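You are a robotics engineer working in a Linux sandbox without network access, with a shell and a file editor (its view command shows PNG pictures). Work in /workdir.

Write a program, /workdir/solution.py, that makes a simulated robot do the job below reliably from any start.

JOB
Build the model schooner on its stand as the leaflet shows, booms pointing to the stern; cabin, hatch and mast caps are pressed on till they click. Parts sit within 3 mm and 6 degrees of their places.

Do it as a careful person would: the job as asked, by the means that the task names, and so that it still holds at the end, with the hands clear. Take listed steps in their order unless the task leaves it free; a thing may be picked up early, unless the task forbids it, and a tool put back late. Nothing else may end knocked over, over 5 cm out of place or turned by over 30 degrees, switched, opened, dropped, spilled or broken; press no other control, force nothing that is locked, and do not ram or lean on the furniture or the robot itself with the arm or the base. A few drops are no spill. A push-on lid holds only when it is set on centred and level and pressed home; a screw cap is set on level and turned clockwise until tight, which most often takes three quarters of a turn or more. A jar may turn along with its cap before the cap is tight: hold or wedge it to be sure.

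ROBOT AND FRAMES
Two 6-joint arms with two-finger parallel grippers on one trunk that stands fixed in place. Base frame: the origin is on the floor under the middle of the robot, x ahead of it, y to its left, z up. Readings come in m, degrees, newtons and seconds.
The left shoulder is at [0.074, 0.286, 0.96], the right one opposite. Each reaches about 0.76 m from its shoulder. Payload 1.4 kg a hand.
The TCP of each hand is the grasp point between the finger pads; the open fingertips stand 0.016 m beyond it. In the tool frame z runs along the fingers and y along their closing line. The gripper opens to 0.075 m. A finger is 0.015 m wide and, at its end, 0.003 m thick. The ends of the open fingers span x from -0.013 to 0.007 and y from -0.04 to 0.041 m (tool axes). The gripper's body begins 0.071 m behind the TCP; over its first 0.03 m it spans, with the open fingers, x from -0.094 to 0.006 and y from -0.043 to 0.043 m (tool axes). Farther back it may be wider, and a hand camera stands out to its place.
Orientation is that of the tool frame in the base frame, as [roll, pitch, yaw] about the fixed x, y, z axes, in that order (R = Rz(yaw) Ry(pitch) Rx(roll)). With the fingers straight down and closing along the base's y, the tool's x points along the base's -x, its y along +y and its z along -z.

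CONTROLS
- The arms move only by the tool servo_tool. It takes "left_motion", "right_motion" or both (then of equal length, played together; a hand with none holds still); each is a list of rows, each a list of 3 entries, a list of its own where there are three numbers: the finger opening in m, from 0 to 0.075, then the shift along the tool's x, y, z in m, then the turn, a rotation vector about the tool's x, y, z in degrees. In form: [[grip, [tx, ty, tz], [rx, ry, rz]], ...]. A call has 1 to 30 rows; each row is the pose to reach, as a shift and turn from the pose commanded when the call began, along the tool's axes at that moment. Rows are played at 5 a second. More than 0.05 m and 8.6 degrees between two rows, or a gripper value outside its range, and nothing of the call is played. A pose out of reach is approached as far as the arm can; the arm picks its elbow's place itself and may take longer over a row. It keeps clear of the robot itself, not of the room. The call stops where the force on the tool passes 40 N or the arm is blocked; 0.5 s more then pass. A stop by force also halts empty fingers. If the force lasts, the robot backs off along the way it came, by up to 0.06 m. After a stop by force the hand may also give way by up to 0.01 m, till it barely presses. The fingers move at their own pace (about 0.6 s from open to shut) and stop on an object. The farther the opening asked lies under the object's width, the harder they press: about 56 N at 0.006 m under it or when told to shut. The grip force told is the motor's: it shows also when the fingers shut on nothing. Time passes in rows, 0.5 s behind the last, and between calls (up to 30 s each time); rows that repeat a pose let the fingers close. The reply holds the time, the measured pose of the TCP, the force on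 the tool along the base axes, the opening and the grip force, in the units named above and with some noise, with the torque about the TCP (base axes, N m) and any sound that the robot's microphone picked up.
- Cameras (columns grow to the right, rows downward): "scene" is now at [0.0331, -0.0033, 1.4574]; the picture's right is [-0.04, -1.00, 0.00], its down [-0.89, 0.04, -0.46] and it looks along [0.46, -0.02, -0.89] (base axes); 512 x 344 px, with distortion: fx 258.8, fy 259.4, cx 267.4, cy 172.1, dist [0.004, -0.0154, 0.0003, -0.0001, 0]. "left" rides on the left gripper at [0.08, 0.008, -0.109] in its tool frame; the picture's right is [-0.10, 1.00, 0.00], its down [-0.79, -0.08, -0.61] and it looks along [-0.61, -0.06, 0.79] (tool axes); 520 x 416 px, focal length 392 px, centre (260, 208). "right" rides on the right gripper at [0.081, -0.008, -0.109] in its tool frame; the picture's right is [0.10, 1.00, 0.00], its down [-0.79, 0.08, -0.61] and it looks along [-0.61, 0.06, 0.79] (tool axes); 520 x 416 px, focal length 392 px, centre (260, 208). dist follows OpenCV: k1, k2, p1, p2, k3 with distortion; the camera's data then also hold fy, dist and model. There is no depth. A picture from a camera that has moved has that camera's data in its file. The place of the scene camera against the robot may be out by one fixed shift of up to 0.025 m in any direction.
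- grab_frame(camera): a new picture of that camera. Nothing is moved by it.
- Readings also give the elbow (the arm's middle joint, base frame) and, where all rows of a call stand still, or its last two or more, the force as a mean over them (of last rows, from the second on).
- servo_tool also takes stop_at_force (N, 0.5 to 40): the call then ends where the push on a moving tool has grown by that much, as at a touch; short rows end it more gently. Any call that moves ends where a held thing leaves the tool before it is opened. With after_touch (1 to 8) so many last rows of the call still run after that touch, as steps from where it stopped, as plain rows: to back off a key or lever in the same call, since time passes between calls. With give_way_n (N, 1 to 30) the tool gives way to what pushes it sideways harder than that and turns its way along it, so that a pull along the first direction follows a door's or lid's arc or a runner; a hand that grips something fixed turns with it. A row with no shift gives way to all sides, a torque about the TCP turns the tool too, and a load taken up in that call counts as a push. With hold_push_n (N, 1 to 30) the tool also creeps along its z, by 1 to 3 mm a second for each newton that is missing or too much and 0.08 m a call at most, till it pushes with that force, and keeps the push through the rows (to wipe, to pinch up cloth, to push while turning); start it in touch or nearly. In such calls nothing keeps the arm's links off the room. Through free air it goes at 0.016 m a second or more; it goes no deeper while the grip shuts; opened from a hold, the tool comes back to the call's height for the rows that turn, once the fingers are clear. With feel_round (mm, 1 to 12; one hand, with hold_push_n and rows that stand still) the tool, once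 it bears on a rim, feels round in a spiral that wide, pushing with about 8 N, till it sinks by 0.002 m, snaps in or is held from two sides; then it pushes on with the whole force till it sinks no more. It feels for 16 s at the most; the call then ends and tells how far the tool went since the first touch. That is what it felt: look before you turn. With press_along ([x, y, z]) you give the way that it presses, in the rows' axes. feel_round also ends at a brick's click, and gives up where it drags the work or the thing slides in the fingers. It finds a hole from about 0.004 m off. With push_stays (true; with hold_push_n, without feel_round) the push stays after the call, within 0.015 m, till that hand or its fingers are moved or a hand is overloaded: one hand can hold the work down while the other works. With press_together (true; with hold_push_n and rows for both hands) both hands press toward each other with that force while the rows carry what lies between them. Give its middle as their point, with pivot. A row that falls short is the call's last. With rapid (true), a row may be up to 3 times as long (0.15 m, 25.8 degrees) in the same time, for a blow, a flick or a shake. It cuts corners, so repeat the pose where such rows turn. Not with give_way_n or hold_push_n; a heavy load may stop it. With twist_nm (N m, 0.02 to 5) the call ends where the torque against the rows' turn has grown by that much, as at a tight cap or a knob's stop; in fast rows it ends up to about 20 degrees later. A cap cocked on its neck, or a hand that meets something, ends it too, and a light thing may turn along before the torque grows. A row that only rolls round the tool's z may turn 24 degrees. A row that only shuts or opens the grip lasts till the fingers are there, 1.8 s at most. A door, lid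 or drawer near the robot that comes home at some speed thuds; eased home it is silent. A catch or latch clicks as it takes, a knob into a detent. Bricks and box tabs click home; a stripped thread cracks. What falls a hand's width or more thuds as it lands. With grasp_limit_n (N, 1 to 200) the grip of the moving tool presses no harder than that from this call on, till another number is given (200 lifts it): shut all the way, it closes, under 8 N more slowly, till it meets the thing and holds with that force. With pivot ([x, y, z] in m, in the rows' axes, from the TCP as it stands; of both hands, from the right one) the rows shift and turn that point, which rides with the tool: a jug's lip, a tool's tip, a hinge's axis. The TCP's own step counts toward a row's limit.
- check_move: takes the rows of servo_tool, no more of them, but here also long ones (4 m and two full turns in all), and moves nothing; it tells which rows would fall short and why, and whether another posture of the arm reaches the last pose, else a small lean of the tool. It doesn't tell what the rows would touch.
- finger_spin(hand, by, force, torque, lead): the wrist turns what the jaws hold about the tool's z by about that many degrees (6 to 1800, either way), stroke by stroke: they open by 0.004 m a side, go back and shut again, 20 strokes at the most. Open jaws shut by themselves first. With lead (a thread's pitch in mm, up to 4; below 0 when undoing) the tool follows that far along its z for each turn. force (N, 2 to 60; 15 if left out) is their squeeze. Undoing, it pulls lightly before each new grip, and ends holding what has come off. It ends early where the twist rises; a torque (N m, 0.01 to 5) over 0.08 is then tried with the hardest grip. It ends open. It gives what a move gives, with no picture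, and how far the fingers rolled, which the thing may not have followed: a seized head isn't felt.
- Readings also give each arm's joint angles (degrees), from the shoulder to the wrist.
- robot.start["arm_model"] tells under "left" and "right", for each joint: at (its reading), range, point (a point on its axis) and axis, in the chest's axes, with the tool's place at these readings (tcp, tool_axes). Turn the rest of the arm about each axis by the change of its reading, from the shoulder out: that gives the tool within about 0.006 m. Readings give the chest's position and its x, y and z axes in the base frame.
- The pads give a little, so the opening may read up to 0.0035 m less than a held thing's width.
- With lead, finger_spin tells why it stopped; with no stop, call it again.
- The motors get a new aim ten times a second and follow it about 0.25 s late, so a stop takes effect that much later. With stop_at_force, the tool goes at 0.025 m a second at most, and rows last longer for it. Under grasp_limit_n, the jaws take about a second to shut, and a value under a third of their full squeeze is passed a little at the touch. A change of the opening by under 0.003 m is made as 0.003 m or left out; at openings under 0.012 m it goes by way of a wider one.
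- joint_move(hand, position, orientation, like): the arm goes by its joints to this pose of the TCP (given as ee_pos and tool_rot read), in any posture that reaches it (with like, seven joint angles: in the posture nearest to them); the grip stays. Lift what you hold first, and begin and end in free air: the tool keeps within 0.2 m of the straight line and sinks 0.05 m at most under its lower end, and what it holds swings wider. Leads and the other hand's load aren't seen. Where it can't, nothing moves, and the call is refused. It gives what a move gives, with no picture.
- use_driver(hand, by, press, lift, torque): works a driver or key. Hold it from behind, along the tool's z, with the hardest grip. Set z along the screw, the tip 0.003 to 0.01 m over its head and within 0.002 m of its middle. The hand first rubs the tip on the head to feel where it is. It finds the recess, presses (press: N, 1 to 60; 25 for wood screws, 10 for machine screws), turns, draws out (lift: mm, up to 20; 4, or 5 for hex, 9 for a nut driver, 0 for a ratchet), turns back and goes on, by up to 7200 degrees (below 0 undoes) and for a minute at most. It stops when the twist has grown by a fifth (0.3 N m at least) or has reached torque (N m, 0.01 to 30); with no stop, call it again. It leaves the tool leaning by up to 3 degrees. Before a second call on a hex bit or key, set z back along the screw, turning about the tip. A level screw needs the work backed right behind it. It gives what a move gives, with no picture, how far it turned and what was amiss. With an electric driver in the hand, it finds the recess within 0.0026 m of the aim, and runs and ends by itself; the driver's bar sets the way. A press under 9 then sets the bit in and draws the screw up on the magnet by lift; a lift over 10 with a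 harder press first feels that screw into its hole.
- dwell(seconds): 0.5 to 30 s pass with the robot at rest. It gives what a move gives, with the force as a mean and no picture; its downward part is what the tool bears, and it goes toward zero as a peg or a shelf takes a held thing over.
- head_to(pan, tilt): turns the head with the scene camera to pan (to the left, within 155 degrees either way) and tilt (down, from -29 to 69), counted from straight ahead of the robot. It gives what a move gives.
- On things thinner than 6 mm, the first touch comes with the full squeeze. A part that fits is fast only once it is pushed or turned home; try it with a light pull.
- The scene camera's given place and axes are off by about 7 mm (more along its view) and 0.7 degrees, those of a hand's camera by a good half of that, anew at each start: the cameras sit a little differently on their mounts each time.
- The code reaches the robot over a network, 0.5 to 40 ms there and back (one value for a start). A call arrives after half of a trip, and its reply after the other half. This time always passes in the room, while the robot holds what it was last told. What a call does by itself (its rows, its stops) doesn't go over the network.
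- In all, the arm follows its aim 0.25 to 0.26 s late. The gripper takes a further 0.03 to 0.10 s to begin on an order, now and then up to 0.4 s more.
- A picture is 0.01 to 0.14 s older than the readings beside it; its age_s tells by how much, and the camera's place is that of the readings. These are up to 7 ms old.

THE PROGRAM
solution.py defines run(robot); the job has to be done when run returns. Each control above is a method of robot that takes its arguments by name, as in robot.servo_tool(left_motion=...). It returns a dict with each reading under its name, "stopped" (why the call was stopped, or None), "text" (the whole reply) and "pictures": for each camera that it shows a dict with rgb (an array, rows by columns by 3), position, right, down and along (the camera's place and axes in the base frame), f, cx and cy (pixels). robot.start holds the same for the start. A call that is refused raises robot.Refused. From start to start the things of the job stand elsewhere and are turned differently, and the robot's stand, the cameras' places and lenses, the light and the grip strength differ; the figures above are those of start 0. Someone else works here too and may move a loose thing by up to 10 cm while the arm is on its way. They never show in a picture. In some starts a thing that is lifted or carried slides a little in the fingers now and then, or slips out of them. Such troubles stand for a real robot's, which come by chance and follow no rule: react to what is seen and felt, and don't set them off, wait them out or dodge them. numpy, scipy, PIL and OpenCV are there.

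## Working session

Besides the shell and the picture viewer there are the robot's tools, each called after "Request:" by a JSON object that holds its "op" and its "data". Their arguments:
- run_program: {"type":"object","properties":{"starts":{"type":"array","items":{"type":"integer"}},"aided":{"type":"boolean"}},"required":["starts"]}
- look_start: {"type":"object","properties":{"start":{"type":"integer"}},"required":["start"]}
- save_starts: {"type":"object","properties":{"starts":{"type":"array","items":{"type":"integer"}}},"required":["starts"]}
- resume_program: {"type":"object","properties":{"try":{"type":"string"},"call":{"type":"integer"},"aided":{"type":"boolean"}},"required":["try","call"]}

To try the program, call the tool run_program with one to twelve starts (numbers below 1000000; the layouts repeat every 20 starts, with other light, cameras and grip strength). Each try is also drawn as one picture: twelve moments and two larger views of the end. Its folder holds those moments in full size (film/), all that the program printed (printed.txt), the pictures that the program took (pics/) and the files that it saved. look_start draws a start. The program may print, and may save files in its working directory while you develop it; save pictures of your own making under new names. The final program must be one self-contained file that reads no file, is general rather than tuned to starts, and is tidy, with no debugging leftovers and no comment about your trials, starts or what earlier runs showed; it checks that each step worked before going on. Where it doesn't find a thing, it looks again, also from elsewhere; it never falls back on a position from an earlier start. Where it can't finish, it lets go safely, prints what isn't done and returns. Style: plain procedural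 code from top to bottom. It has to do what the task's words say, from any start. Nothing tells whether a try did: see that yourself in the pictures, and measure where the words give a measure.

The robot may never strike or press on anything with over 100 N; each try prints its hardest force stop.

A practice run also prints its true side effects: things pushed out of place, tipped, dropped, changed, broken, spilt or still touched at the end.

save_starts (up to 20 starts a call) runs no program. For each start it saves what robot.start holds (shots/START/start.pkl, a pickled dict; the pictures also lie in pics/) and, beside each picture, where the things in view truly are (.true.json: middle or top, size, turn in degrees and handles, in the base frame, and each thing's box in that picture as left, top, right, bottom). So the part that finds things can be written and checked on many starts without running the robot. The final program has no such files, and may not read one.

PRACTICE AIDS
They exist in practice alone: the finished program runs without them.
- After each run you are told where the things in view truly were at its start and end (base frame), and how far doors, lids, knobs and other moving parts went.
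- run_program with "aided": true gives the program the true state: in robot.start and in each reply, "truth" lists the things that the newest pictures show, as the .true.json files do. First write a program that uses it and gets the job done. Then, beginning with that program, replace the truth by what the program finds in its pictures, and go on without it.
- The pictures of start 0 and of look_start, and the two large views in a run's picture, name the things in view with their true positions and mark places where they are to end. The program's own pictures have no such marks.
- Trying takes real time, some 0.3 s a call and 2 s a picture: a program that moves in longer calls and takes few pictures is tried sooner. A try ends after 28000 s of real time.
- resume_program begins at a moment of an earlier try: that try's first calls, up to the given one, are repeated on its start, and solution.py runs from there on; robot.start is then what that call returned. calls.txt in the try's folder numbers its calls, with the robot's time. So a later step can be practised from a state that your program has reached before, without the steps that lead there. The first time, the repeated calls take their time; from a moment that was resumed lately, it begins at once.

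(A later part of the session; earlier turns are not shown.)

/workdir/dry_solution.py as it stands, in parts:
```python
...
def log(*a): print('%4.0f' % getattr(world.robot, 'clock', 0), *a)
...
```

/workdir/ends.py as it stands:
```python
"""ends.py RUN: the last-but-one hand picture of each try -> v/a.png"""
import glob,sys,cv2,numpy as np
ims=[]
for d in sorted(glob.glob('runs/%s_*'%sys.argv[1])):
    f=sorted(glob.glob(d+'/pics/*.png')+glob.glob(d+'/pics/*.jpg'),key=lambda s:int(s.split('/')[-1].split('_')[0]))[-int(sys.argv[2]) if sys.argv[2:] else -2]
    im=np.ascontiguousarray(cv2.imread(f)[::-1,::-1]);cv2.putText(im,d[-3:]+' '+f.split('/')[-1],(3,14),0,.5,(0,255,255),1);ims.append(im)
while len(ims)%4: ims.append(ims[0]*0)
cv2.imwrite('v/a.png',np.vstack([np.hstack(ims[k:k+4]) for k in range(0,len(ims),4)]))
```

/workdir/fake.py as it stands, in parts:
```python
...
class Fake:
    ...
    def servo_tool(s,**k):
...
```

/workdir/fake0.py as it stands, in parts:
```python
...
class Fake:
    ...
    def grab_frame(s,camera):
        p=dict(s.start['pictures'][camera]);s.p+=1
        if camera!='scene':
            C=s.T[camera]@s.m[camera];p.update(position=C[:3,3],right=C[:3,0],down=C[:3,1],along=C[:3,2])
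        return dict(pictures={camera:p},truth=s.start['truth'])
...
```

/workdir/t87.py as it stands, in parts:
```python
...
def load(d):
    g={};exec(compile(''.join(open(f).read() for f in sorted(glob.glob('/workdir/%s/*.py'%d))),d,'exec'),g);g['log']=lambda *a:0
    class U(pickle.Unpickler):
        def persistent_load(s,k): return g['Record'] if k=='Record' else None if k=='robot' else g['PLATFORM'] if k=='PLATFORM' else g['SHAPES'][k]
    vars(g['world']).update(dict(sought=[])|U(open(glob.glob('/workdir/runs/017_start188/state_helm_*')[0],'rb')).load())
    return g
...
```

```bash
cd /workdir && cat src/b_parts.py src/c_arm.py; python ends.py 020
```

```text
# ---------------------------------------------------------------- the kit, in mm; x points to the bow

TABLE = 0.74
TRAY_TOP = TABLE + 24 * MM
STATIONS = np.array([0, 0.076, 0.162, 0.293, 0.48, 0.631, 0.736, 0.818, 0.893, 1])
BEAMS = np.array([0.557, 0.712, 0.849, 0.962, 1, 0.967, 0.856, 0.689, 0.459, 0.034])
STERN_PIN, MAIN_MAST, FORE_MAST = -72.0, -36.0, 40.0
KEEL_LEVEL, PIN_TOP, COLLAR, GAFF_LEVEL, MAST_TOP = 27, 107.2, 26.3, 28.2, 128
MAST_PIVOT = frame(-Z * 5 * MM)
PIN_HOLES = [(STERN_PIN, 0, 3.9, 16), (0, 0, 2.9, 16)]
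MAST_HOLES = [(MAIN_MAST, 0, 3.9, 16), (FORE_MAST, 0, 3.9, 16)]
PEG_HOLES = [(-114.5, 0, 2.95, 4), (66, 12, 2.7, 16), (66, -12, 2.7, 16), (91, 0, 2.95, 4), (112, 0, 2.95, 4)]
PLANKS = {  # underside and top as (stern, length, beam), thickness, colour, holes
    "keel": ((-91, 150.6, 17.6), (-100, 179.7, 26.1), 12, "black", PIN_HOLES),
    "red plank": ((-100.5, 179.5, 26), (-111, 209.8, 42.9), 12, "red", PIN_HOLES),
    "white plank": ((-111.5, 209.9, 43.1), (-120.4, 234, 52.7), 12, "white", PIN_HOLES),
    "yellow plank": ((-119.9, 232.6, 51.5), (-127.1, 251.1, 56.2), 12, "yellow", PIN_HOLES),
    "blue plank": ((-126.8, 249.8, 55.3), (-132.3, 264.2, 58.4), 12, "blue", PIN_HOLES + MAST_HOLES),
    "deck": ((-132.3, 264.1, 58.6), (-133.8, 268, 59), 10, "pale wood", PIN_HOLES + MAST_HOLES + PEG_HOLES),
}
ROUND_PEG = (lathe([(-9, 1.7), (-8, 2.45), (0, 2.45)]), "wood")
SQUARE_PEG = (square([(-8.8, 2.5), (0, 2.6)]), "wood")
TRAY_HOLES = [(0, 0, 3.9, 16), (0, -55, 3.9, 16), (0, -120, 2.95, 4), (-140, 0, 2.95, 4), (-195, -5, 2.95, 4),
              (-140, -45, 2.7, 16), (-140, -90, 2.7, 16)]
TRAY_PINS = [(-65, -160), (-65, -70)]


def hole_marks(holes, level):
    return [ring_mark((x, y, level), radius, Z, corners) for x, y, radius, corners in holes]


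def plank_shape(underside, top, thickness, colour, holes):
    outline = [(stern + t * length, side * b * beam / 2, z) for t, b in zip(STATIONS, BEAMS) for side in (-1, 1)
               for (stern, length, beam), z in ((underside, 0), (top, thickness))]
    return make_shape([(np.array(outline), colour)], hole_marks(holes, thickness), step=4)


def house_shape(length, width, height, roof, walls, top, hole, portholes=()):
    """A deckhouse whose roof stands out all round, with the hole for a pin in its underside."""
    bodies = [(box((1 - length / 2, length / 2 - 1), (0.9 - width / 2, width / 2 - 0.9), (0, height - roof)), walls),
              (box((-length / 2, length / 2), (-width / 2, width / 2), (height - roof, height)), top)]
    marks = [ring_mark((x, side * (width / 2 - 0.9), 8.5), 2.4, side * Y) for x in portholes for side in (1, -1)]
    return make_shape(bodies, marks + [ring_mark((0, 0, 0), hole, -Z)])


def cloth(corners):
    return np.array([(x, y, z) for x, z in corners for y in (-1.1, 1.1)]), "cloth"


def gaff_shape(boom, peak, height):
    bodies = [(lathe([(0, 6.85), (77.6, 6.85)]), "cloth"), cloth([(-5, 4), (-boom, 4), (-peak, height), (-5, 72)]),
              (rod((-6, 0, 3.4), (-boom - 1, 0, 3.4), 1.3), "wood"), (rod((-6, 0, 72.4), (-peak, 0, height), 1.85), "wood")]
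    return make_shape(bodies, [ring_mark((0, 0, 77.6), 4), ring_mark((0, 0, 0), 4, -Z)], step=2.5)


def helm_shape():
    spokes = [10.8 * np.array((0, np.cos(a), np.sin(a))) for a in np.arange(4) * 45 * DEG]
    wheel = [(rod((-7.6, 0, 12.4) - spoke, (-7.6, 0, 12.4) + spoke, 0.7), "brass") for spoke in spokes]
    wheel.append((lathe([(-8.6, 7), (-8, 7.6), (-7.2, 7.6), (-6.6, 7)])[:, (2, 1, 0)] + (0, 0, 12.4), "brass"))
    shape = make_shape([(square([(0, 5.4), (16.4, 5.4)]), "wood"), SQUARE_PEG, *wheel], step=1.5)
    shape.shares *= np.where(shape.owners < 2, 1, 0.4 * (shape.kinds == 0))
    return shape


SHAPES = {name: plank_shape(*sizes) for name, sizes in PLANKS.items()} | {
    "stand": make_shape([(box((-105.2, 93.4), (-41.8, 41.8), (0, 14.5)), "dark wood")]
                        + [(lathe([(14.5, 7.6), (KEEL_LEVEL, 7.6)], (x, 0)), "brass") for x in (STERN_PIN, 0)]
                        + [(lathe([(KEEL_LEVEL, r), (105.3, r), (PIN_TOP, r - 1.4)], (x, 0)), "wood")
                           for x, r in ((STERN_PIN, 3.8), (0, 2.75))], step=3),
    "tray": make_shape([(np.vstack([box((-272, 22), (-180, 30), (-24, 0)), box((-275, 25), (-177, 27), (-24, 0))]), "pale wood")]
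                       + [(lathe([(0, 3.5), (27, 3.5)], pin), "wood") for pin in TRAY_PINS], hole_marks(TRAY_HOLES, 0), step=5),
    "cabin": house_shape(37.8, 33.5, 17.8, 2.5, "white", "red", 3.7, (-8, 8)),
    "hatch": house_shape(27.5, 31.3, 12.8, 1.8, "green", "green", 2.9),
    "bowsprit": make_shape([(np.vstack([box((-11.9, 12.5), (-5.05, 5.05), (0, 9.9)), box((56,), (-2.55, 2.55), (0, 9.9))]), "white"),
                            SQUARE_PEG], step=1.5),
    "cask": make_shape([(lathe([(0, 5.7), (3.7, 6.85), (13, 6.85), (16.7, 5.7)]), "dark wood"), ROUND_PEG], step=1.5),
    "helm": helm_shape(),
    "mast": make_shape([(lathe([(0, 6.25), (COLLAR, 6.25)]), "wood"), (lathe([(-21, 2.7), (-19.5, 3.75), (0, 3.75)]), "wood"),
                        (lathe([(COLLAR, 3.75), (MAST_TOP - 1.7, 3.75), (MAST_TOP - 0.3, 2.4)]), "wood")]),
    "jib": make_shape([(square([(0, 5.3), (25, 5.3)]), "wood"), SQUARE_PEG, cloth([(-27.9, 24.9), (54.5, 24.9), (-33.6, 112)]),
                       (rod((-28.3, 0, 23.2), (55.1, 0, 23.2), 1.2), "wood")], step=2.5),
    "small gaff": gaff_shape(58, 43, 94.8),
    "large gaff": gaff_shape(88, 65.3, 103.8),
    "cap": make_shape([(lathe([(0, 7.3), (7.1, 7.3), (11.4, 7), (14.6, 3.3)]), "brass")], [ring_mark((0, 0, 0), 3.9, -Z)], step=1.5),
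}
SHAPES["leaflet"] = make_shape([(box((0, 2), (-212, 212), (1, 301)) @ turn(Y * 30.5 * DEG).T, "white")], step=10)
RESTS = {  # the ways a part lies on a flat top besides upright, as roll and pitch in degrees
    "cask": [(0, 93), (180, 0)], "cap": [(0, 90)], "helm": [(0, -90), (0, 90), (90, 21), (-90, 21)], "mast": [(0, 91.5)],
    "bowsprit": [(0, 9), (90, 3), (-90, 3), (180, 0)], "jib": [(93, 0), (-93, 0)],
    "cabin": [(86, 0), (0, 86), (180, 0)], "hatch": [(85, 0), (0, 85), (180, 0)],
    "small gaff": [(90, -4), (-90, -4)], "large gaff": [(90, -3), (-90, -3)]}
NEVER_UPRIGHT = ("helm", "bowsprit", "mast", "jib")
ROUND = ("cask", "cap", "mast")
SEATS = {  # part, what it sits on, where on that, how far it slides on or in, and the step of the leaflet
    name: (name, "stand", (0, 0, KEEL_LEVEL + 12 * k), PIN_TOP - KEEL_LEVEL - 12 * k, 2 + k) for k, name in enumerate(PLANKS)} | {
    "cabin": ("cabin", "deck", (STERN_PIN, 0, 10), 11, 8), "hatch": ("hatch", "deck", (0, 0, 10), 11, 8),
    "helm": ("helm", "deck", (-114.5, 0, 10), 9, 9), "bowsprit": ("bowsprit", "deck", (112, 0, 10), 9, 9),
    "port cask": ("cask", "deck", (66, 12, 10), 9, 9), "starboard cask": ("cask", "deck", (66, -12, 10), 9, 9),
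    "main mast": ("mast", "deck", (MAIN_MAST, 0, 10), 21, 10), "foremast": ("mast", "deck", (FORE_MAST, 0, 10), 21, 10),
    "large gaff": ("large gaff", "main mast", (0, 0, GAFF_LEVEL), MAST_TOP - GAFF_LEVEL, 11),
    "small gaff": ("small gaff", "foremast", (0, 0, GAFF_LEVEL), MAST_TOP - GAFF_LEVEL, 11), "jib": ("jib", "deck", (91, 0, 10), 9, 11),
    "main cap": ("cap", "main mast", (0, 0, MAST_TOP - 8), 8, 12), "fore cap": ("cap", "foremast", (0, 0, MAST_TOP - 8), 8, 12)}
CLICKING = ("cabin", "hatch", "cap")
BORES = {"mast": 3.9, "cask": 2.7, "helm": 2.95, "bowsprit": 2.95, "jib": 2.95}


def rests_of(name):
    return [turn(Y * pitch * DEG) @ turn(X * roll * DEG) for roll, pitch in [(0, 0)] * (name not in NEVER_UPRIGHT) + RESTS.get(name, [])]


def resting(name, axes, place):
    """The pose of a part, turned that way, whose middle is over this place on a flat top."""
    shape = SHAPES[name]
    return frame(place - (*(axes @ shape.centre)[:2], (shape.corners @ axes[2]).min()), axes)


# ---------------------------------------------------------------- the arms

HANDS = ("left", "right")
SIDE = {"left": 1, "right": -1}
OTHER = {"left": "right", "right": "left"}
SHOULDERS = {hand: frame((0.06, 0.3 * SIDE[hand], 0.96)) for hand in HANDS}
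UPPER_ARM, FOREARM, WRIST = 0.264, (0.245, 0, 0.06), 0.074
JOINTS = [((0, 0, 0), Z), ((0.02, 0, 0), Y), ((0, 0, UPPER_ARM), Y), (FOREARM, Y), ((WRIST, 0, 0), Z), ((0, 0, 0), X)]
FLANGE = frame((0.1664, 0, -0.044), turn(Y * 90 * DEG))
LOWEST, HIGHEST = np.array([[-100, -70, -62, -84, -84, -114], [100, 110, 80, 84, 84, 114]]) * DEG
LEVERS = np.array([0.55, 0.55, 0.45, 0.27, 0.2, 0.12])
MASSES = [(1, 1.47, (0, 0, 0.132)), (2, 0.98, (0.122, 0, 0.03)), (3, 0.87, (0.066, 0, 0)), (5, 0.8, (0.075, 0, -0.012))]
STIFFNESS = np.array([80, 80, 80, 10, 10, 10])  # newton metres per radian
FRICTION = np.array([[0.16, 0.17, 0.08, 0.12, 0.34, 0.18],  # how far a joint trails its aim, in degrees
                     [0, 0.048, 0.035, 0.1, 0.1, 0]]) * DEG  # and how much more for each newton metre that it bears
PARKED = np.array([0, -25, 5, 35, 0, 0]) * DEG
DOWN = turn(Y * np.pi)
OPEN = 0.075


def camera_mount(hand):
    along = unit((-0.61, -0.0598 * SIDE[hand], 0.79))
    right = unit(np.cross(np.cross(along, (-0.0975 * SIDE[hand], 0.9952, 0)), along))
    return frame((0.08, 0.008 * SIDE[hand], -0.109), np.array([right, np.cross(along, right), along]).T)


def link_poses(base, q):
    """The poses of the six links and of the tool."""
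    poses = [base]
    for (offset, axis), angle in zip(JOINTS, q):
        poses.append(poses[-1] @ frame(offset, turn(axis * angle)))
    return [*poses[1:], poses[-1] @ FLANGE]


def joints_for(base, tool):
    """The joint angles for a pose of the tool, or for many; beyond its reach the arm is stretched toward it."""
    x, y, z, _ = np.moveaxis(inverse(base) @ tool @ inverse(FLANGE), (-2, -1), (0, 1))
    yaw = np.arctan2(y[3], x[3])
    ahead, aside = np.cos(yaw) * x + np.sin(yaw) * y, np.cos(yaw) * y - np.sin(yaw) * x
    pitch = np.arctan2(-z[0], ahead[0])
    out, up = ahead[3] - JOINTS[1][0][0] - WRIST * np.cos(pitch), z[3] + WRIST * np.sin(pitch)
    length = math.hypot(*FOREARM)
    bend = np.arccos(np.clip((out ** 2 + up ** 2 - UPPER_ARM ** 2 - length ** 2) / (2 * UPPER_ARM * length), -1, 1))
    shoulder = np.arctan2(out, up) - np.arctan2(length * np.sin(bend), UPPER_ARM + length * np.cos(bend))
    elbow = bend - math.atan2(FOREARM[0], FOREARM[2])
    return np.stack([yaw, shoulder, elbow, wrap(pitch - shoulder - elbow),
                     np.arctan2(aside[0], np.hypot(aside[1], aside[2])), np.arctan2(-aside[2], aside[1])], -1)


def joint_effects(q):
    """How each joint nudges the tool, and the weight that each joint bears."""
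    poses = link_poses(np.eye(4), q)
    axes = np.array([pose[:3, :3] @ axis for pose, (_, axis) in zip(poses, JOINTS)])
    points = np.array([pose[:3, 3] for pose in poses[:6]])
    across = np.cross(axes, 9.81 * Z)
    torques = sum((np.arange(6) <= link) * mass * dots(carry(poses[link], centre) - points, across) for link, mass, centre in MASSES)
    return np.vstack([np.cross(axes, poses[6][:3, 3] - points).T, axes.T]), torques


def finger_bodies(side, opening=0.0):
    levels = [(16, -5, 0, 0, 2.7), (-11, -32, 0, 1.2, 7.6), (-47, -70, 3, 6, 22.6), (-64, -94, 4, 6, 25)]
    sections = [np.array([(7, front, z), (7, outer, z), (heel, back, z), (heel, outer, z)]) + Y * opening / 2
                for z, heel, front, back, outer in levels]
    return [(np.vstack(pair) * (1, side, 1), "black") for pair in zip(sections, sections[1:])]


def block(xs, ys, zs, step=15):
    return make_shape([(box(xs, ys, zs), "black")], step=step)


FINGERS = {side: make_shape(finger_bodies(side), step=5) for side in (1, -1)}
OPEN_FINGERS = make_shape(finger_bodies(1, OPEN / MM) + finger_bodies(-1, OPEN / MM), creases=False)
OPEN_FINGERS.shares *= OPEN_FINGERS.points[:, 2] > -44 * MM
PALM = block((-94, 9), (-45, 45), (-100, -62))
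MOTOR = block((-82, -6), (-38, 38), (-200, -100))
CAMERA_STALK = {hand: block((0, 101), (8 * SIDE[hand] - 15, 8 * SIDE[hand] + 15), (-138, -99)) for hand in HANDS}
LINKS = {1: block((-35, 35), (-45, 45), (0, 300), 30), 2: block((-35, 280), (-42, 42), (0, 95), 30),
         3: block((-35, 108), (-45, 45), (-38, 85), 30)}
COLUMN = block((-55, 55), (-55, 55), (-95, 60), 30)
PLATFORM = (block((-200, 168), (-424, 424), (800, 867), 12), np.eye(4))


def gripper(tool, opening):
    """The fingers and the palm of a hand, as (shape, pose) pairs."""
    return [(FINGERS[side], tool @ frame(Y * side * opening / 2)) for side in (1, -1)] + [(PALM, tool)]
```

View /workdir/v/a.png

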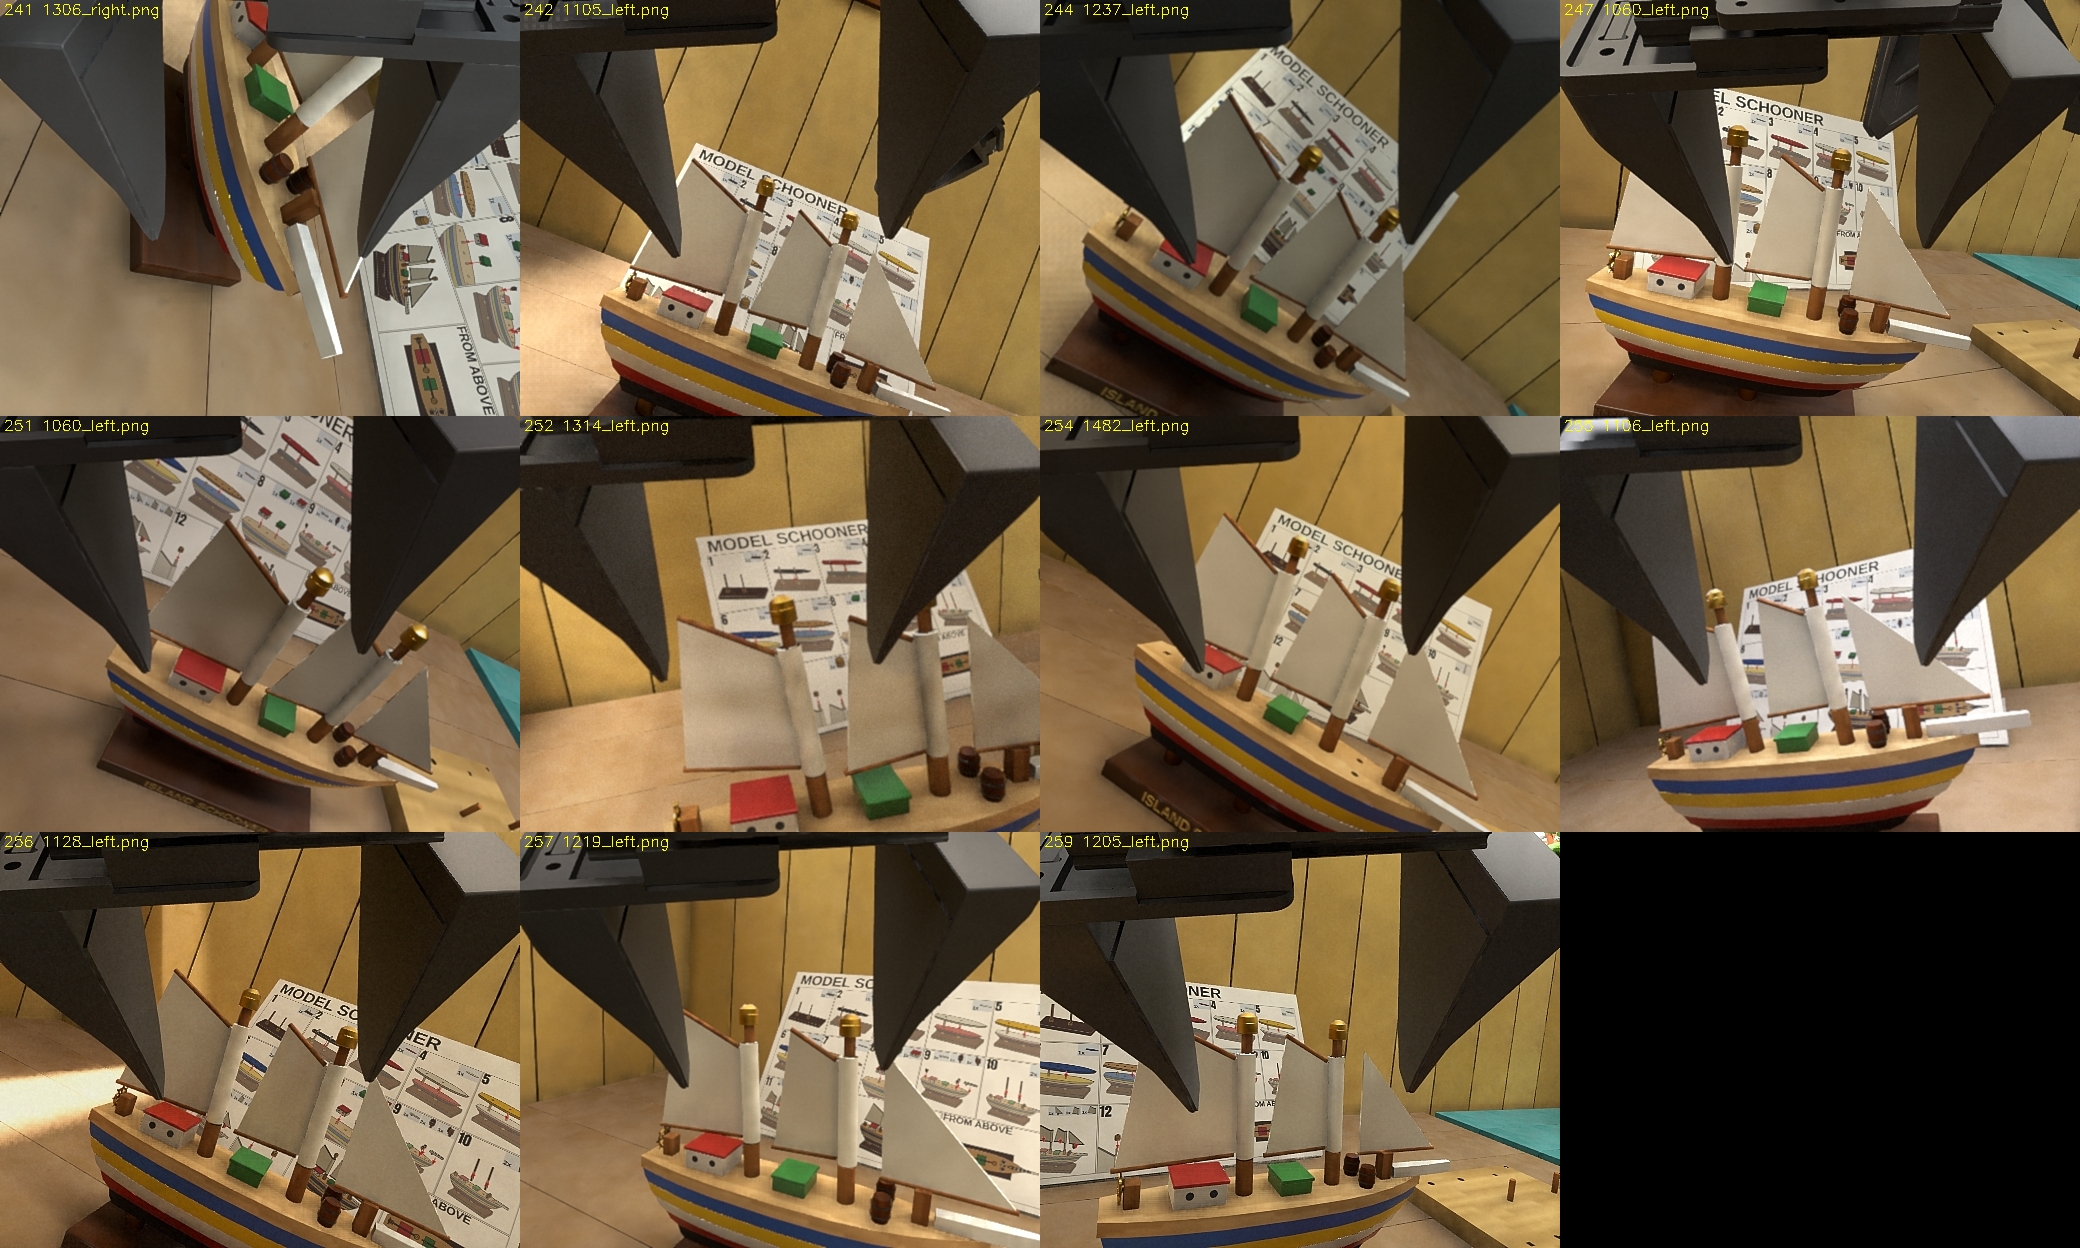

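```bash
cd /workdir && sed -n 236,258p src/h_plan.py; cat t104.py; cat tx.py; ls runs 2>/dev/null | tail -15; ls -d */ | head -50
```

```text
def yard_of(name):
    return SHAPES["stand"] if name in ("keel", "red plank") else HULL


def in_the_yard(name, pose, site, share=1.0):
    """Whether a thing lying there is in the way of the ship, or too near it to be picked up."""
    margin = share * (0.014 if name in PLANKS else 0.04)
    return apart((SHAPES[name], pose), (yard_of(name), site), margin) < margin


def room_map(bodies):
    """For each cell of the map, how far it is outside of the ground that these bodies cover, or less than nothing."""
    covered = np.zeros(MAP.size[::-1], np.uint8)
    for shape, pose in bodies:
        paint(covered, MAP, carry(pose, shape.corners), 1)
    return (cv2.distanceTransform(1 - covered, cv2.DIST_L2, 5) - cv2.distanceTransform(covered, cv2.DIST_L2, 5)) * MAP.pitch


def free_ground(thing):
    """For each cell of the map, the room that a thing has there, and the height of the ground."""
    tray, big = named("tray")[0], thing.name in BIG
    others = [other for other in world.things if other not in (thing, tray)]
import pickle,sys
import numpy as np
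d,t0,t1,h=sys.argv[1],float(sys.argv[2]),float(sys.argv[3]),sys.argv[4]
L=pickle.load(open('runs/%s/log.pkl'%d,'rb'))
for i,e in enumerate(L):
    r=e['reply']
    if t0<r.get('clock',0)<t1 and h+'_ee_pos' in r: print(i,r['clock'],(np.array(r[h+'_ee_pos'])*1000).round(1),r[h+'_tool_rot'],'F',r[h+'_force'],'T',r[h+'_wrist_torque'],r[h+'_width'],r[h+'_grasp_force'],r.get('heard'))
"""tx.py RUN t0 t1: replies' texts"""
import sys,pickle,numpy as np,re
L=pickle.load(open('runs/%s/log.pkl'%sys.argv[1],'rb'));t0,t1=map(float,sys.argv[2:4])
for k,e in enumerate(L):
    r=e['reply']
    if e['call']!='grab_frame' and t0<=r.get('clock',-1)<=t1:
        h='left' if 'left_motion' in e['kw'] or e['kw'].get('hand')=='left' else 'right'
        txt=' '.join(l for l in r['text'].split('\n') if not re.match(r'(left|right)_|clock|chest|head',l))
        print(k,round(r['clock'],1),e['call'][:5],h,np.round(np.array(r[h+'_ee_pos'])*1000).astype(int),'cmd',np.round(e['command'][h][:3,3]*1000).astype(int),'F',r[h+'_force'],'q',np.round(r[h+'_joint angles']).astype(int),'w',r[h+'_width'],txt[:int(sys.argv[4]) if sys.argv[4:] else 100])
019_start229
019_start230
019_start233
019_start238
020_start241
020_start242
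020_start244
020_start247
020_start251
020_start252
020_start254
020_start255
020_start256
020_start257
020_start259
__pycache__/
pics/
runs/
shots/
src/
src_v1/
src_v2/
src_v3/
src_v4/
src_v5/
src_v6/
src_v7/
src_v8/
start0/
v/
```

```bash
cd /workdir && for r in 254 259; do echo == $r; grep -n -B22 "FITTED foremast" runs/020_start$r/printed.txt | cut -c1-170 | head -30; done
```

```text
== 254
658-1697   seen [0.4 2.9 4.3]
659-1701   run in 0.7 5.4
660-1703   run in 1.6 6.2
661-1703   slipped mast None 0.89 0.97 [-0.   0.   0.9  0.   1.  -0.1]
662-1703   #302 left mast 0.71/0.97/51 s1 deck 0.46/0.63/47 s0 n13
663-1703   #303 right mast 0.64/0.98/56 s12 deck 0.70/0.94/114 s1 n11
664-1703   seen [-1.8  0.3  6.8]
665-1707   run in 0.5 7.0
666-1707   #304 left mast 0.60/0.88/50 s2 deck 0.46/0.65/45 s0 n13
667-1707   #305 right mast 0.62/0.96/56 s6 deck 0.71/0.96/120 s1 n11
668-1707   seen [-0.5 -0.4  7.2]
669-1712   peck 0 0 [-0.2 -0.1 -9. ]
670-1712   #306 left mast 0.51/0.68/42 s2 deck 0.49/0.64/45 s1 n13
671-1712   #307 right mast 0.69/1.02/53 s5 deck 0.73/0.96/108 s2 n10
672-1712   seen [-0.4  0.4 -9. ]
673-1716   down 0 [-0.7  0.3  1.2]
674-1717   down 0 [-0.6  0.3  1.1]
675-1718   down 1 [0.8 0.4 0.1]
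676-1723   slipped mast None 0.93 1.03 [ 0.  -0.1  0.2 -0.1 -0.1 10.4]
677-1723   #308 check mast 0.78/1.03/79 s3 deck 0.43/0.59/43 s1 n14 bad small  helm cask
678-1723   #309 check mast 0.70/0.99/43 s13 deck 0.68/0.89/114 s3 n11 bad helm cask cask
679-1723   seat mast [-0.2 -0.1 -0.7 -0.   0.2 -6.6]
680:1723 FITTED foremast
== 259
572-1444   width 6.6 of 7.5 moved [-0.5 -0.1 -0.5]
573-1447   #267 lifted mast 0.51/0.85/53 s14 n6
574-1447   hard way 0.005 4
575-1459   #268 over mast 0.54/0.87/53 s7 deck 0.84/1.11/122 s1 n11
576-1469   #269 left mast 0.76/1.01/73 s2 deck 0.62/0.79/66 s1 n15
577-1469   seen [-0.4  0.1  7.1]
578-1474   #270 left mast 0.78/1.08/127 s1 deck 0.64/0.89/73 s2 n18 bad yellow
579-1474   seen [-0.7  0.3  7. ]
580-1478   run in 0.6 4.9
581-1478   #271 left mast 0.77/1.06/124 s1 deck 0.62/0.87/73 s2 n18 bad yellow
582-1478   #272 right mast 0.46/0.80/55 s5 deck 0.79/1.08/117 s1 n11
583-1478   seen [-0.4  0.1  4.5]
584-1483   peck 0 0 [ 1.  -0.1 -7.5]
585-1483   #273 left mast 0.76/1.05/111 s1 deck 0.63/0.89/71 s2 n18 bad yellow
586-1483   #274 right mast 0.52/0.86/51 s12 deck 0.77/1.03/107 s2 n10
587-1483   seen [ 0.4  0.1 -7.9]
588-1487   down 0 [ 0.7 -1.4  0.1]
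589-1489   heard thud
590-1492   #275 check mast 0.79/1.09/128 s1 deck 0.65/0.89/70 s4 n18 bad helm blue p yellow
591-1492   slipped stand None 0.87 0.97 [-0.3 -0.7  0.  -0.  -0.  -0.7]
592-1492   #276 check mast 0.79/1.06/41 s7 deck 0.84/1.12/116 s2 n11 bad helm
593-1492   seat mast [ 0.   0.1 -0.  -0.1  0.3 -0. ]
594:1492 FITTED foremast
```

```bash
cd /workdir && python t104.py 020_start254 1706 1724 right; echo; python t104.py 020_start259 1477 1493 right; python - <<'E'
import pickle,glob,numpy as np,re
# grip force against asked opening, and timing of set_opening
L=pickle.load(open('runs/020_start254/log.pkl','rb'))
for e in L:
    r=e['reply']
    if e['call']=='servo_tool' and 1716<r['clock']<1723: print(r['clock'],[(round(x[0],4),np.round(np.array(x[1])*1000,1).tolist(),np.round(x[2],1).tolist()) for x in list(e['kw'].values())[0]][:4])
E
```

```text
845 1707.3 [415.4  -8.2 922.4] [-179.4, -18.9, -37.4] F [-0.7, 0.4, 0.6] T [0.02, 0.03, -0.02] 0.0066 50.5 None
848 1712.2 [413.5  -5.9 905.9] [-179.6, -19.1, -37.7] F [-0.6, -0.1, 0.6] T [0.0, 0.04, 0.03] 0.0066 50.2 None
851 1716.3 [413.6  -6.  894.9] [-179.6, -19.5, -38.1] F [-0.8, -0.5, 3.0] T [0.0, 0.05, -0.01] 0.0066 49.2 None
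852 1717.4 [414.6  -7.6 894.7] [-179.5, -19.5, -38.4] F [1.2, 2.0, 5.2] T [0.0, 0.06, 0.01] 0.0066 50.1 None
853 1718.5 [413.7  -7.1 893.7] [-179.6, -19.2, -38.4] F [0.4, 0.6, 6.9] T [-0.02, 0.01, 0.07] 0.0066 50.3 None
854 1719.4 [414.2  -7.8 894.8] [-179.6, -19.5, -38.5] F [-1.8, -3.6, 0.9] T [-0.01, -0.04, 0.0] 0.0066 49.9 None
855 1720.6 [414.   -7.7 894.8] [-179.5, -19.5, -38.6] F [-1.9, -2.7, 1.6] T [-0.02, -0.05, -0.01] 0.0316 0.1 None
856 1722.9 [400.1   2.8 938.8] [-179.8, -19.3, -38.2] F [0.5, -0.7, -0.6] T [-0.03, -0.01, 0.04] 0.0316 0.0 None

739 1477.8 [408.7 -14.3 933. ] [-175.5, -20.9, -34.5] F [-0.7, 0.4, 1.3] T [0.01, 0.03, -0.03] 0.0066 59.2 None
742 1482.6 [407.4 -12.9 921. ] [-175.1, -21.3, -34.6] F [0.1, -0.7, 0.8] T [-0.03, 0.03, 0.0] 0.0066 59.7 None
745 1486.9 [407.2 -12.5 907.3] [-175.9, -21.7, -34.1] F [-0.2, 1.7, 3.6] T [0.02, 0.16, 0.04] 0.0066 59.1 None
746 1487.8 [407.1 -12.4 907.6] [-176.0, -22.0, -34.1] F [0.1, -0.2, 1.5] T [0.02, 0.08, 0.01] 0.0066 58.7 None
747 1489.0 [407.5 -12.9 907.5] [-176.0, -21.9, -34.1] F [-0.6, -1.4, 0.5] T [0.0, 0.03, 0.01] 0.0317 0.1 thud
748 1491.5 [393.1  -3.4 949.3] [-176.4, -21.8, -33.8] F [0.2, -0.8, -1.4] T [0.01, 0.01, 0.03] 0.0317 0.1 None
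1716.3 [(0, [-3.2, 0.8, 5.4], [-0.6, -0.5, 0.4]), (0, [-3.9, 0.8, 7.3], [-0.6, -0.5, 0.4]), (0, [-4.6, 0.8, 9.1], [-0.6, -0.5, 0.4]), (0, [-5.3, 0.8, 11.0], [-0.6, -0.5, 0.4])]
1717.4 [(0, [2.6, 1.1, 0.7], [-0.2, -0.8, 0.6]), (0, [2.0, 1.1, 2.2], [-0.2, -0.8, 0.6]), (0, [2.0, 1.1, 2.2], [-0.2, -0.8, 0.6])]
1718.5 [(0, [-7.2, 3.6, 8.4], [-1.3, -1.7, -0.4]), (0, [-7.7, 3.6, 9.8], [-1.3, -1.7, -0.4]), (0, [-7.7, 3.6, 9.8], [-1.3, -1.7, -0.4])]
1719.4 [(0, [9.5, -3.5, -15.9], [1.4, 2.4, 0.6]), (0, [9.5, -3.5, -15.9], [1.4, 2.4, 0.6])]
1720.6 [(np.float64(0.0315), [0.0, 0.0, 0.0], [0.0, 0.0, 0.0]), (np.float64(0.0315), [0.0, 0.0, 0.0], [0.0, 0.0, 0.0])]
1722.9 [(np.float64(0.0315), [0.7, -3.5, -21.1], [1.9, 0.2, 0.2]), (np.float64(0.0315), [0.8, -3.3, -27.1], [1.9, 0.2, 0.2]), (np.float64(0.0315), [0.8, -3.1, -33.0], [1.9, 0.2, 0.2]), (np.float64(0.0315), [0.8, -2.9, -39.0], [1.9, 0.2, 0.1])]
```

```bash
cd /workdir && sed -n 743,752p runs/020_start259/calls.txt | cut -c1-200; sed -n 850,859p runs/020_start254/calls.txt | cut -c1-200; cat > solution.py <<'E'
import numpy as np
def show(robot, tag):
    r = robot.grab_frame(camera="left")
    print(tag, *["%s %s t%s y%s;" % (t['name'][-8:], np.round(np.array(t['centre'])*1000).astype(int).tolist(), t.get('tilt'), t.get('yaw')) for t in r['truth'] if t['centre'][2] > 0.815 or 'helm' in t['name'] or 'cask' in t['name'] or 'stand' in t['name']])
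def go(robot, w, n=2, **kw):
    r = robot.servo_tool(right_motion=[[w, [0, 0, 0], [0, 0, 0]]] * n, **kw)
    print(r['clock'], r['right_ee_pos'], r['right_tool_rot'], r['right_force'], r['right_wrist_torque'], r['right_width'], r['right_grasp_force'], r.get('heard'), r['stopped'])
def run(robot):
    show(robot, 'before')
    go(robot, 0.0315)
    show(robot, 'after')
E
```

```text
743 1482.6 s grab_frame
744 1483.8 s grab_frame
745 1486.9 s servo_tool
746 1487.8 s servo_tool
747 1489.0 s servo_tool
748 1491.5 s servo_tool
749 1491.5 s grab_frame
750 1492.7 s grab_frame
751 1501.7 s servo_tool
752 1508.7 s servo_tool
850 1713.3 s grab_frame
851 1716.3 s servo_tool
852 1717.4 s servo_tool
853 1718.5 s servo_tool
854 1719.4 s servo_tool
855 1720.6 s servo_tool
856 1722.9 s servo_tool
857 1722.9 s grab_frame
858 1723.8 s grab_frame
859 1731.2 s servo_tool
```

Request:
{"op": "resume_program", "data": {"try": "020_start259", "call": 746, "aided": true}}

```text
start 259: the program ran to its end; ended at 1489 s after 3 calls; force stops 0; side effects: none; picture: runs/021_start259/film.png
truly, at the start (base frame, m): model stand middle [0.502, -0.057, 0.794], turned -38.0 degrees; black keel middle [0.257, -0.05, 0.746], turned -84.0 degrees; red hull plank middle [0.34, -0.051, 0.746], turned 92.0 degrees; white hull plank middle [0.663, 0.341, 0.746], turned 163.0 degrees; yellow hull plank middle [0.474, 0.327, 0.746], turned -93.0 degrees; blue hull plank middle [0.398, 0.343, 0.746], turned -93.0 degrees; model deck middle [0.262, 0.28, 0.745], turned -93.0 degrees; model helm middle [0.443, -0.49, 0.747], turned 115.0 degrees; model cask middle [0.333, -0.126, 0.765], turned -130.0 degrees; model bowsprit middle [0.277, 0.112, 0.746], turned 136.0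 degrees; jib sail middle [0.509, -0.392, 0.815], turned -93.0 degrees; model mast middle [0.515, -0.256, 0.817], turned -93.0 degrees; model mast middle [0.512, -0.311, 0.817], turned -93.0 degrees; large gaff sail middle [0.482, -0.287, 0.817], turned -93.0 degrees; small gaff sail middle [0.444, -0.385, 0.813], turned -93.0 degrees; model cabin middle [0.374, -0.229, 0.773], turned 7.0 degrees
truly, at the end (base frame, m): model stand middle [0.42, 0.018, 0.794], turned -93.0 degrees; white hull plank middle [0.42, 0.016, 0.798], turned -93.0 degrees; yellow hull plank middle [0.42, 0.014, 0.81], turned -93.0 degrees; blue hull plank middle [0.42, 0.013, 0.822], turned -93.0 degrees; model deck middle [0.42, 0.012, 0.833], turned -93.0 degrees; model cask middle [0.428, -0.055, 0.842], turned -69.0 degrees; model cask middle [0.404, -0.053, 0.842], turned -15.0 degrees; model bowsprit middle [0.411, -0.122, 0.838], turned -95.0 degrees; jib sail middle [0.509, -0.392, 0.815], turned -93.0 degrees; model mast middle [0.422, 0.047, 0.891], turned 13.0 degrees; model mast middle [0.418, -0.028, 0.891], turned 101.0 degrees; large gaff sail middle [0.482, -0.287, 0.817], turned -93.0 degrees; small gaff sail middle [0.444, -0.385, 0.813], turned -93.0 degrees; model cabin middle [0.424, 0.084, 0.848], turned 87.0 degrees; cargo hatch middle [0.42, 0.012, 0.845], turned 87.0 degrees; mast cap middle [0.389, -0.324, 0.771], turned 179.0 degrees
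before el stand [420, 18, 794] t0 y-93.0; ll plank [420, 12, 822] t0 y-93.0; del deck [420, 12, 833] t0 y-93.0; del helm [426, 128, 845] t0 y-90.0; del cask [428, -55, 842] t0 y-70.0; del cask [405, -53, 842] t0 y-20.0; bowsprit [413, -122, 838] t0 y-92.0; del mast [422, 47, 891] t0 y0.0; del mast [418, -27, 891] t1 y147.0; aff sail [482, -287, 817] t1 y-93.0;
1489.0 [0.4077, -0.013, 0.9077] [-176.0, -21.9, -34.1] [-2.1, -1.3, 1.2] [0.01, 0.04, -0.01] 0.0317 0.2 thud None
after el stand [420, 18, 794] t0 y-93.0; ll plank [420, 13, 822] t0 y-93.0; del deck [420, 12, 833] t0 y-93.0; del helm [586, 119, 752] t50 y44.0; del cask [428, -55, 842] t0 y-69.0; del cask [404, -53, 842] t0 y-15.0; bowsprit [411, -122, 838] t0 y-95.0; del mast [422, 47, 891] t1 y13.0; del mast [418, -28, 891] t0 y101.0; aff sail [482, -287, 817] t1 y-93.0;
```

```bash
cd /workdir && python - <<'E'
s=open('solution.py').read()
s=s[:s.index('def run')]+'''def run(robot):
    for f in (25, 12, 5, 2):
        go(robot, 0, grasp_limit_n=f)
        show(robot, 'limit %d' % f)
    go(robot, 0.0315)
    show(robot, 'after')
    go(robot, 0.0315, grasp_limit_n=200)
    go(robot, 0)
'''
open('solution.py','w').write(s)
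E
```

```text
(no output)
```

Request:
{"op": "resume_program", "data": {"try": "020_start259", "call": 746, "aided": true}}

```text
start 259: the program ran to its end; ended at 1495 s after 12 calls; force stops 0; side effects: ms mast1 is still touched; picture: runs/022_start259/film.png
truly, at the start (base frame, m): model stand middle [0.502, -0.057, 0.794], turned -38.0 degrees; black keel middle [0.257, -0.05, 0.746], turned -84.0 degrees; red hull plank middle [0.34, -0.051, 0.746], turned 92.0 degrees; white hull plank middle [0.663, 0.341, 0.746], turned 163.0 degrees; yellow hull plank middle [0.474, 0.327, 0.746], turned -93.0 degrees; blue hull plank middle [0.398, 0.343, 0.746], turned -93.0 degrees; model deck middle [0.262, 0.28, 0.745], turned -93.0 degrees; model helm middle [0.443, -0.49, 0.747], turned 115.0 degrees; model cask middle [0.333, -0.126, 0.765], turned -130.0 degrees; model bowsprit middle [0.277, 0.112, 0.746], turned 136.0 degrees; jib sail middle [0.509, -0.392, 0.815], turned -93.0 degrees; model mast middle [0.515, -0.256, 0.817], turned -93.0 degrees; model mast middle [0.512, -0.311, 0.817], turned -93.0 degrees; large gaff sail middle [0.482, -0.287, 0.817], turned -93.0 degrees; small gaff sail middle [0.444, -0.385, 0.813], turned -93.0 degrees; model cabin middle [0.374, -0.229, 0.773], turned 7.0 degrees
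truly, at the end (base frame, m): model stand middle [0.42, 0.018, 0.794], turned -93.0 degrees; white hull plank middle [0.42, 0.016, 0.798], turned -93.0 degrees; yellow hull plank middle [0.42, 0.014, 0.81], turned -93.0 degrees; blue hull plank middle [0.42, 0.012, 0.822], turned -93.0 degrees; model deck middle [0.42, 0.012, 0.833], turned -93.0 degrees; model helm middle [0.426, 0.128, 0.844], turned -90.0 degrees; model cask middle [0.428, -0.055, 0.842], turned -70.0 degrees; model cask middle [0.405, -0.053, 0.842], turned -20.0 degrees; model bowsprit middle [0.413, -0.122, 0.838], turned -92.0 degrees; jib sail middle [0.509, -0.392, 0.815], turned -93.0 degrees; model mast middle [0.422, 0.048, 0.891], turned 0.0 degrees; model mast middle [0.418, -0.028, 0.891], turned 147.0 degrees; large gaff sail middle [0.482, -0.287, 0.817], turned -93.0 degrees; small gaff sail middle [0.444, -0.385, 0.813], turned -93.0 degrees; model cabin middle [0.424, 0.084, 0.848], turned 87.0 degrees; cargo hatch middle [0.42, 0.012, 0.845], turned 87.0 degrees
il [482, -287, 817] t1 y-93.0; el cabin [424, 84, 848] t0 y87.0; go hatch [420, 12, 845] t0 y87.0;
1489.7 [0.4077, -0.013, 0.9078] [-176.0, -21.9, -34.1] [-0.9, 0.6, 1.5] [0.01, 0.02, 0.03] 0.007 13.2 None None
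limit 12 el stand [420, 18, 794] t0 y-93.0; ll plank [420, 12, 822] t0 y-93.0; del deck [420, 12, 833] t0 y-93.0; del helm [426, 128, 844] t0 y-90.0; del cask [428, -55, 842] t0 y-70.0; del cask [405, -53, 842] t0 y-20.0; bowsprit [413, -122, 838] t0 y-92.0; del mast [422, 47, 891] t0 y0.0; del mast [418, -27, 891] t1 y147.0; aff sail [482, -287, 817] t1 y-93.0; el cabin [424, 84, 848] t0 y87.0; go hatch [420, 12, 845] t0 y87.0;
1490.7 [0.4077, -0.013, 0.9078] [-176.0, -21.9, -34.1] [0.4, 0.4, 0.9] [0.01, 0.05, 0.01] 0.0074 7.3 None None
limit 5 el stand [420, 18, 794] t0 y-93.0; ll plank [420, 12, 822] t0 y-93.0; del deck [420, 12, 833] t0 y-93.0; del helm [426, 128, 844] t0 y-90.0; del cask [428, -55, 842] t0 y-70.0; del cask [405, -53, 842] t0 y-20.0; bowsprit [413, -122, 838] t0 y-92.0; del mast [422, 47, 891] t0 y0.0; del mast [418, -27, 891] t1 y147.0; aff sail [482, -287, 817] t1 y-93.0; el cabin [424, 84, 848] t0 y87.0; go hatch [420, 12, 845] t0 y87.0;
1491.6 [0.4077, -0.013, 0.9078] [-176.0, -21.9, -34.1] [-0.3, 0.3, 1.5] [0.03, 0.08, 0.03] 0.0074 5.7 None None
limit 2 el stand [420, 18, 794] t0 y-93.0; ll plank [420, 12, 822] t0 y-93.0; del deck [420, 12, 833] t0 y-93.0; del helm [426, 128, 844] t0 y-90.0; del cask [428, -55, 842] t0 y-70.0; del cask [405, -53, 842] t0 y-20.0; bowsprit [413, -122, 838] t0 y-92.0; del mast [422, 47, 891] t0 y0.0; del mast [418, -27, 891] t1 y147.0; aff sail [482, -287, 817] t1 y-93.0; el cabin [424, 84, 848] t0 y87.0; go hatch [420, 12, 845] t0 y87.0;
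1492.7 [0.4077, -0.013, 0.9078] [-176.0, -21.9, -34.1] [0.0, 0.6, 0.6] [-0.01, -0.02, 0.0] 0.0314 0.1 None None
after el stand [420, 18, 794] t0 y-93.0; ll plank [420, 12, 822] t0 y-93.0; del deck [420, 12, 833] t0 y-93.0; del helm [426, 128, 844] t0 y-90.0; del cask [428, -55, 842] t0 y-70.0; del cask [405, -53, 842] t0 y-20.0; bowsprit [413, -122, 838] t0 y-92.0; del mast [422, 48, 891] t0 y0.0; del mast [418, -28, 891] t0 y147.0; aff sail [482, -287, 817] t1 y-93.0; el cabin [424, 84, 848] t0 y87.0; go hatch [420, 12, 845] t0 y87.0;
1493.7 [0.4077, -0.013, 0.9078] [-176.0, -21.9, -34.1] [0.1, 0.2, 1.5] [-0.01, 0.02, -0.02] 0.0314 0.0 None None
1494.8 [0.4077, -0.013, 0.9078] [-175.9, -21.9, -34.1] [-0.9, 0.0, 0.1] [-0.05, 0.01, 0.03] 0.0066 59.0 None None
```

```bash
cd /workdir && python - <<'E'
s=open('solution.py').read()
s=s[:s.index('def run')].replace("if t['centre'][2] > 0.815 or 'helm' in t['name'] or 'cask' in t['name'] or 'stand' in t['name']","if any(k in t['name'] for k in ('helm','cask','del mast','bows'))")+'''def run(robot):
    for f in (20, 5):
        go(robot, 0, grasp_limit_n=f)
    go(robot, 0.0315, grasp_limit_n=5)
    show(robot, 'after')
    go(robot, 0.075)
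    go(robot, 0.02)
    go(robot, 0.0315)
    go(robot, 0, grasp_limit_n=200)
    show(robot, 'shut')
    go(robot, 0, grasp_limit_n=5)
    go(robot, 0.0315, grasp_limit_n=200)
    show(robot, 'again')
'''
open('solution.py','w').write(s)
E
```

```text
(no output)
```

Request:
{"op": "resume_program", "data": {"try": "020_start259", "call": 746, "aided": true}}

```text
start 259: the program ran to its end; ended at 1501 s after 12 calls; force stops 0; side effects: none; picture: runs/023_start259/film.png
truly, at the start (base frame, m): model stand middle [0.502, -0.057, 0.794], turned -38.0 degrees; black keel middle [0.257, -0.05, 0.746], turned -84.0 degrees; red hull plank middle [0.34, -0.051, 0.746], turned 92.0 degrees; white hull plank middle [0.663, 0.341, 0.746], turned 163.0 degrees; yellow hull plank middle [0.474, 0.327, 0.746], turned -93.0 degrees; blue hull plank middle [0.398, 0.343, 0.746], turned -93.0 degrees; model deck middle [0.262, 0.28, 0.745], turned -93.0 degrees; model helm middle [0.443, -0.49, 0.747], turned 115.0 degrees; model cask middle [0.333, -0.126, 0.765], turned -130.0 degrees; model bowsprit middle [0.277, 0.112, 0.746], turned 136.0 degrees; jib sail middle [0.509, -0.392, 0.815], turned -93.0 degrees; model mast middle [0.515, -0.256, 0.817], turned -93.0 degrees; model mast middle [0.512, -0.311, 0.817], turned -93.0 degrees; large gaff sail middle [0.482, -0.287, 0.817], turned -93.0 degrees; small gaff sail middle [0.444, -0.385, 0.813], turned -93.0 degrees; model cabin middle [0.374, -0.229, 0.773], turned 7.0 degrees
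truly, at the end (base frame, m): model stand middle [0.42, 0.018, 0.794], turned -93.0 degrees; white hull plank middle [0.42, 0.016, 0.798], turned -93.0 degrees; yellow hull plank middle [0.42, 0.014, 0.81], turned -93.0 degrees; blue hull plank middle [0.42, 0.012, 0.822], turned -93.0 degrees; model deck middle [0.42, 0.012, 0.833], turned -93.0 degrees; model helm middle [0.426, 0.128, 0.844], turned -90.0 degrees; model cask middle [0.428, -0.055, 0.842], turned -70.0 degrees; model cask middle [0.405, -0.053, 0.842], turned -20.0 degrees; model bowsprit middle [0.413, -0.122, 0.838], turned -92.0 degrees; jib sail middle [0.509, -0.392, 0.815], turned -93.0 degrees; model mast middle [0.422, 0.048, 0.891], turned 0.0 degrees; model mast middle [0.418, -0.028, 0.891], turned 147.0 degrees; large gaff sail middle [0.482, -0.287, 0.817], turned -93.0 degrees; small gaff sail middle [0.444, -0.385, 0.813], turned -93.0 degrees; model cabin middle [0.424, 0.084, 0.848], turned 87.0 degrees; cargo hatch middle [0.42, 0.012, 0.845], turned 87.0 degrees
1488.8 [0.4077, -0.013, 0.9077] [-176.0, -21.9, -34.1] [-1.5, -1.1, 1.9] [-0.06, 0.02, 0.01] 0.007 20.5 None None
1489.7 [0.4077, -0.013, 0.9078] [-176.0, -21.9, -34.1] [-0.9, 0.6, 1.5] [0.01, 0.02, 0.03] 0.0074 8.0 None None
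1490.8 [0.4077, -0.013, 0.9078] [-176.0, -21.9, -34.1] [0.4, 0.4, 0.3] [-0.01, 0.01, 0.01] 0.0314 0.0 None None
after del helm [426, 128, 844] t0 y-90.0; del cask [428, -55, 842] t0 y-70.0; del cask [405, -53, 842] t0 y-20.0; bowsprit [413, -122, 838] t0 y-92.0; del mast [422, 48, 891] t0 y0.0; del mast [418, -28, 891] t0 y147.0;
1492.2 [0.4077, -0.013, 0.9078] [-176.0, -21.9, -34.1] [-0.3, 0.3, 0.9] [0.01, 0.04, 0.03] 0.075 0.2 None None
1496.5 [0.4077, -0.013, 0.9078] [-176.0, -21.9, -34.1] [0.0, 0.6, 0.6] [-0.01, -0.02, 0.0] 0.021 0.1 None None
1497.8 [0.4077, -0.013, 0.9078] [-176.0, -21.9, -34.1] [0.1, 0.2, 1.5] [-0.01, 0.02, -0.02] 0.031 0.0 None None
1498.9 [0.4077, -0.013, 0.9078] [-176.0, -21.9, -34.1] [-0.9, 0.0, 0.1] [-0.05, 0.01, 0.03] 0.0066 59.0 None None
shut del helm [426, 128, 844] t0 y-90.0; del cask [428, -55, 842] t0 y-70.0; del cask [405, -53, 842] t0 y-20.0; bowsprit [413, -122, 838] t0 y-92.0; del mast [422, 48, 891] t0 y0.0; del mast [418, -28, 891] t1 y147.0;
1499.8 [0.4077, -0.013, 0.9078] [-176.0, -21.9, -34.1] [-0.6, 1.4, 1.1] [-0.04, 0.02, -0.01] 0.0074 7.6 None None
1501.0 [0.4077, -0.013, 0.9078] [-176.0, -21.9, -34.1] [-0.4, 0.4, 1.5] [-0.06, -0.01, 0.0] 0.0314 0.0 None None
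again del helm [426, 128, 844] t0 y-90.0; del cask [428, -55, 842] t0 y-70.0; del cask [405, -53, 842] t0 y-20.0; bowsprit [413, -122, 838] t0 y-92.0; del mast [422, 48, 891] t0 y0.0; del mast [418, -28, 891] t0 y147.0;
```

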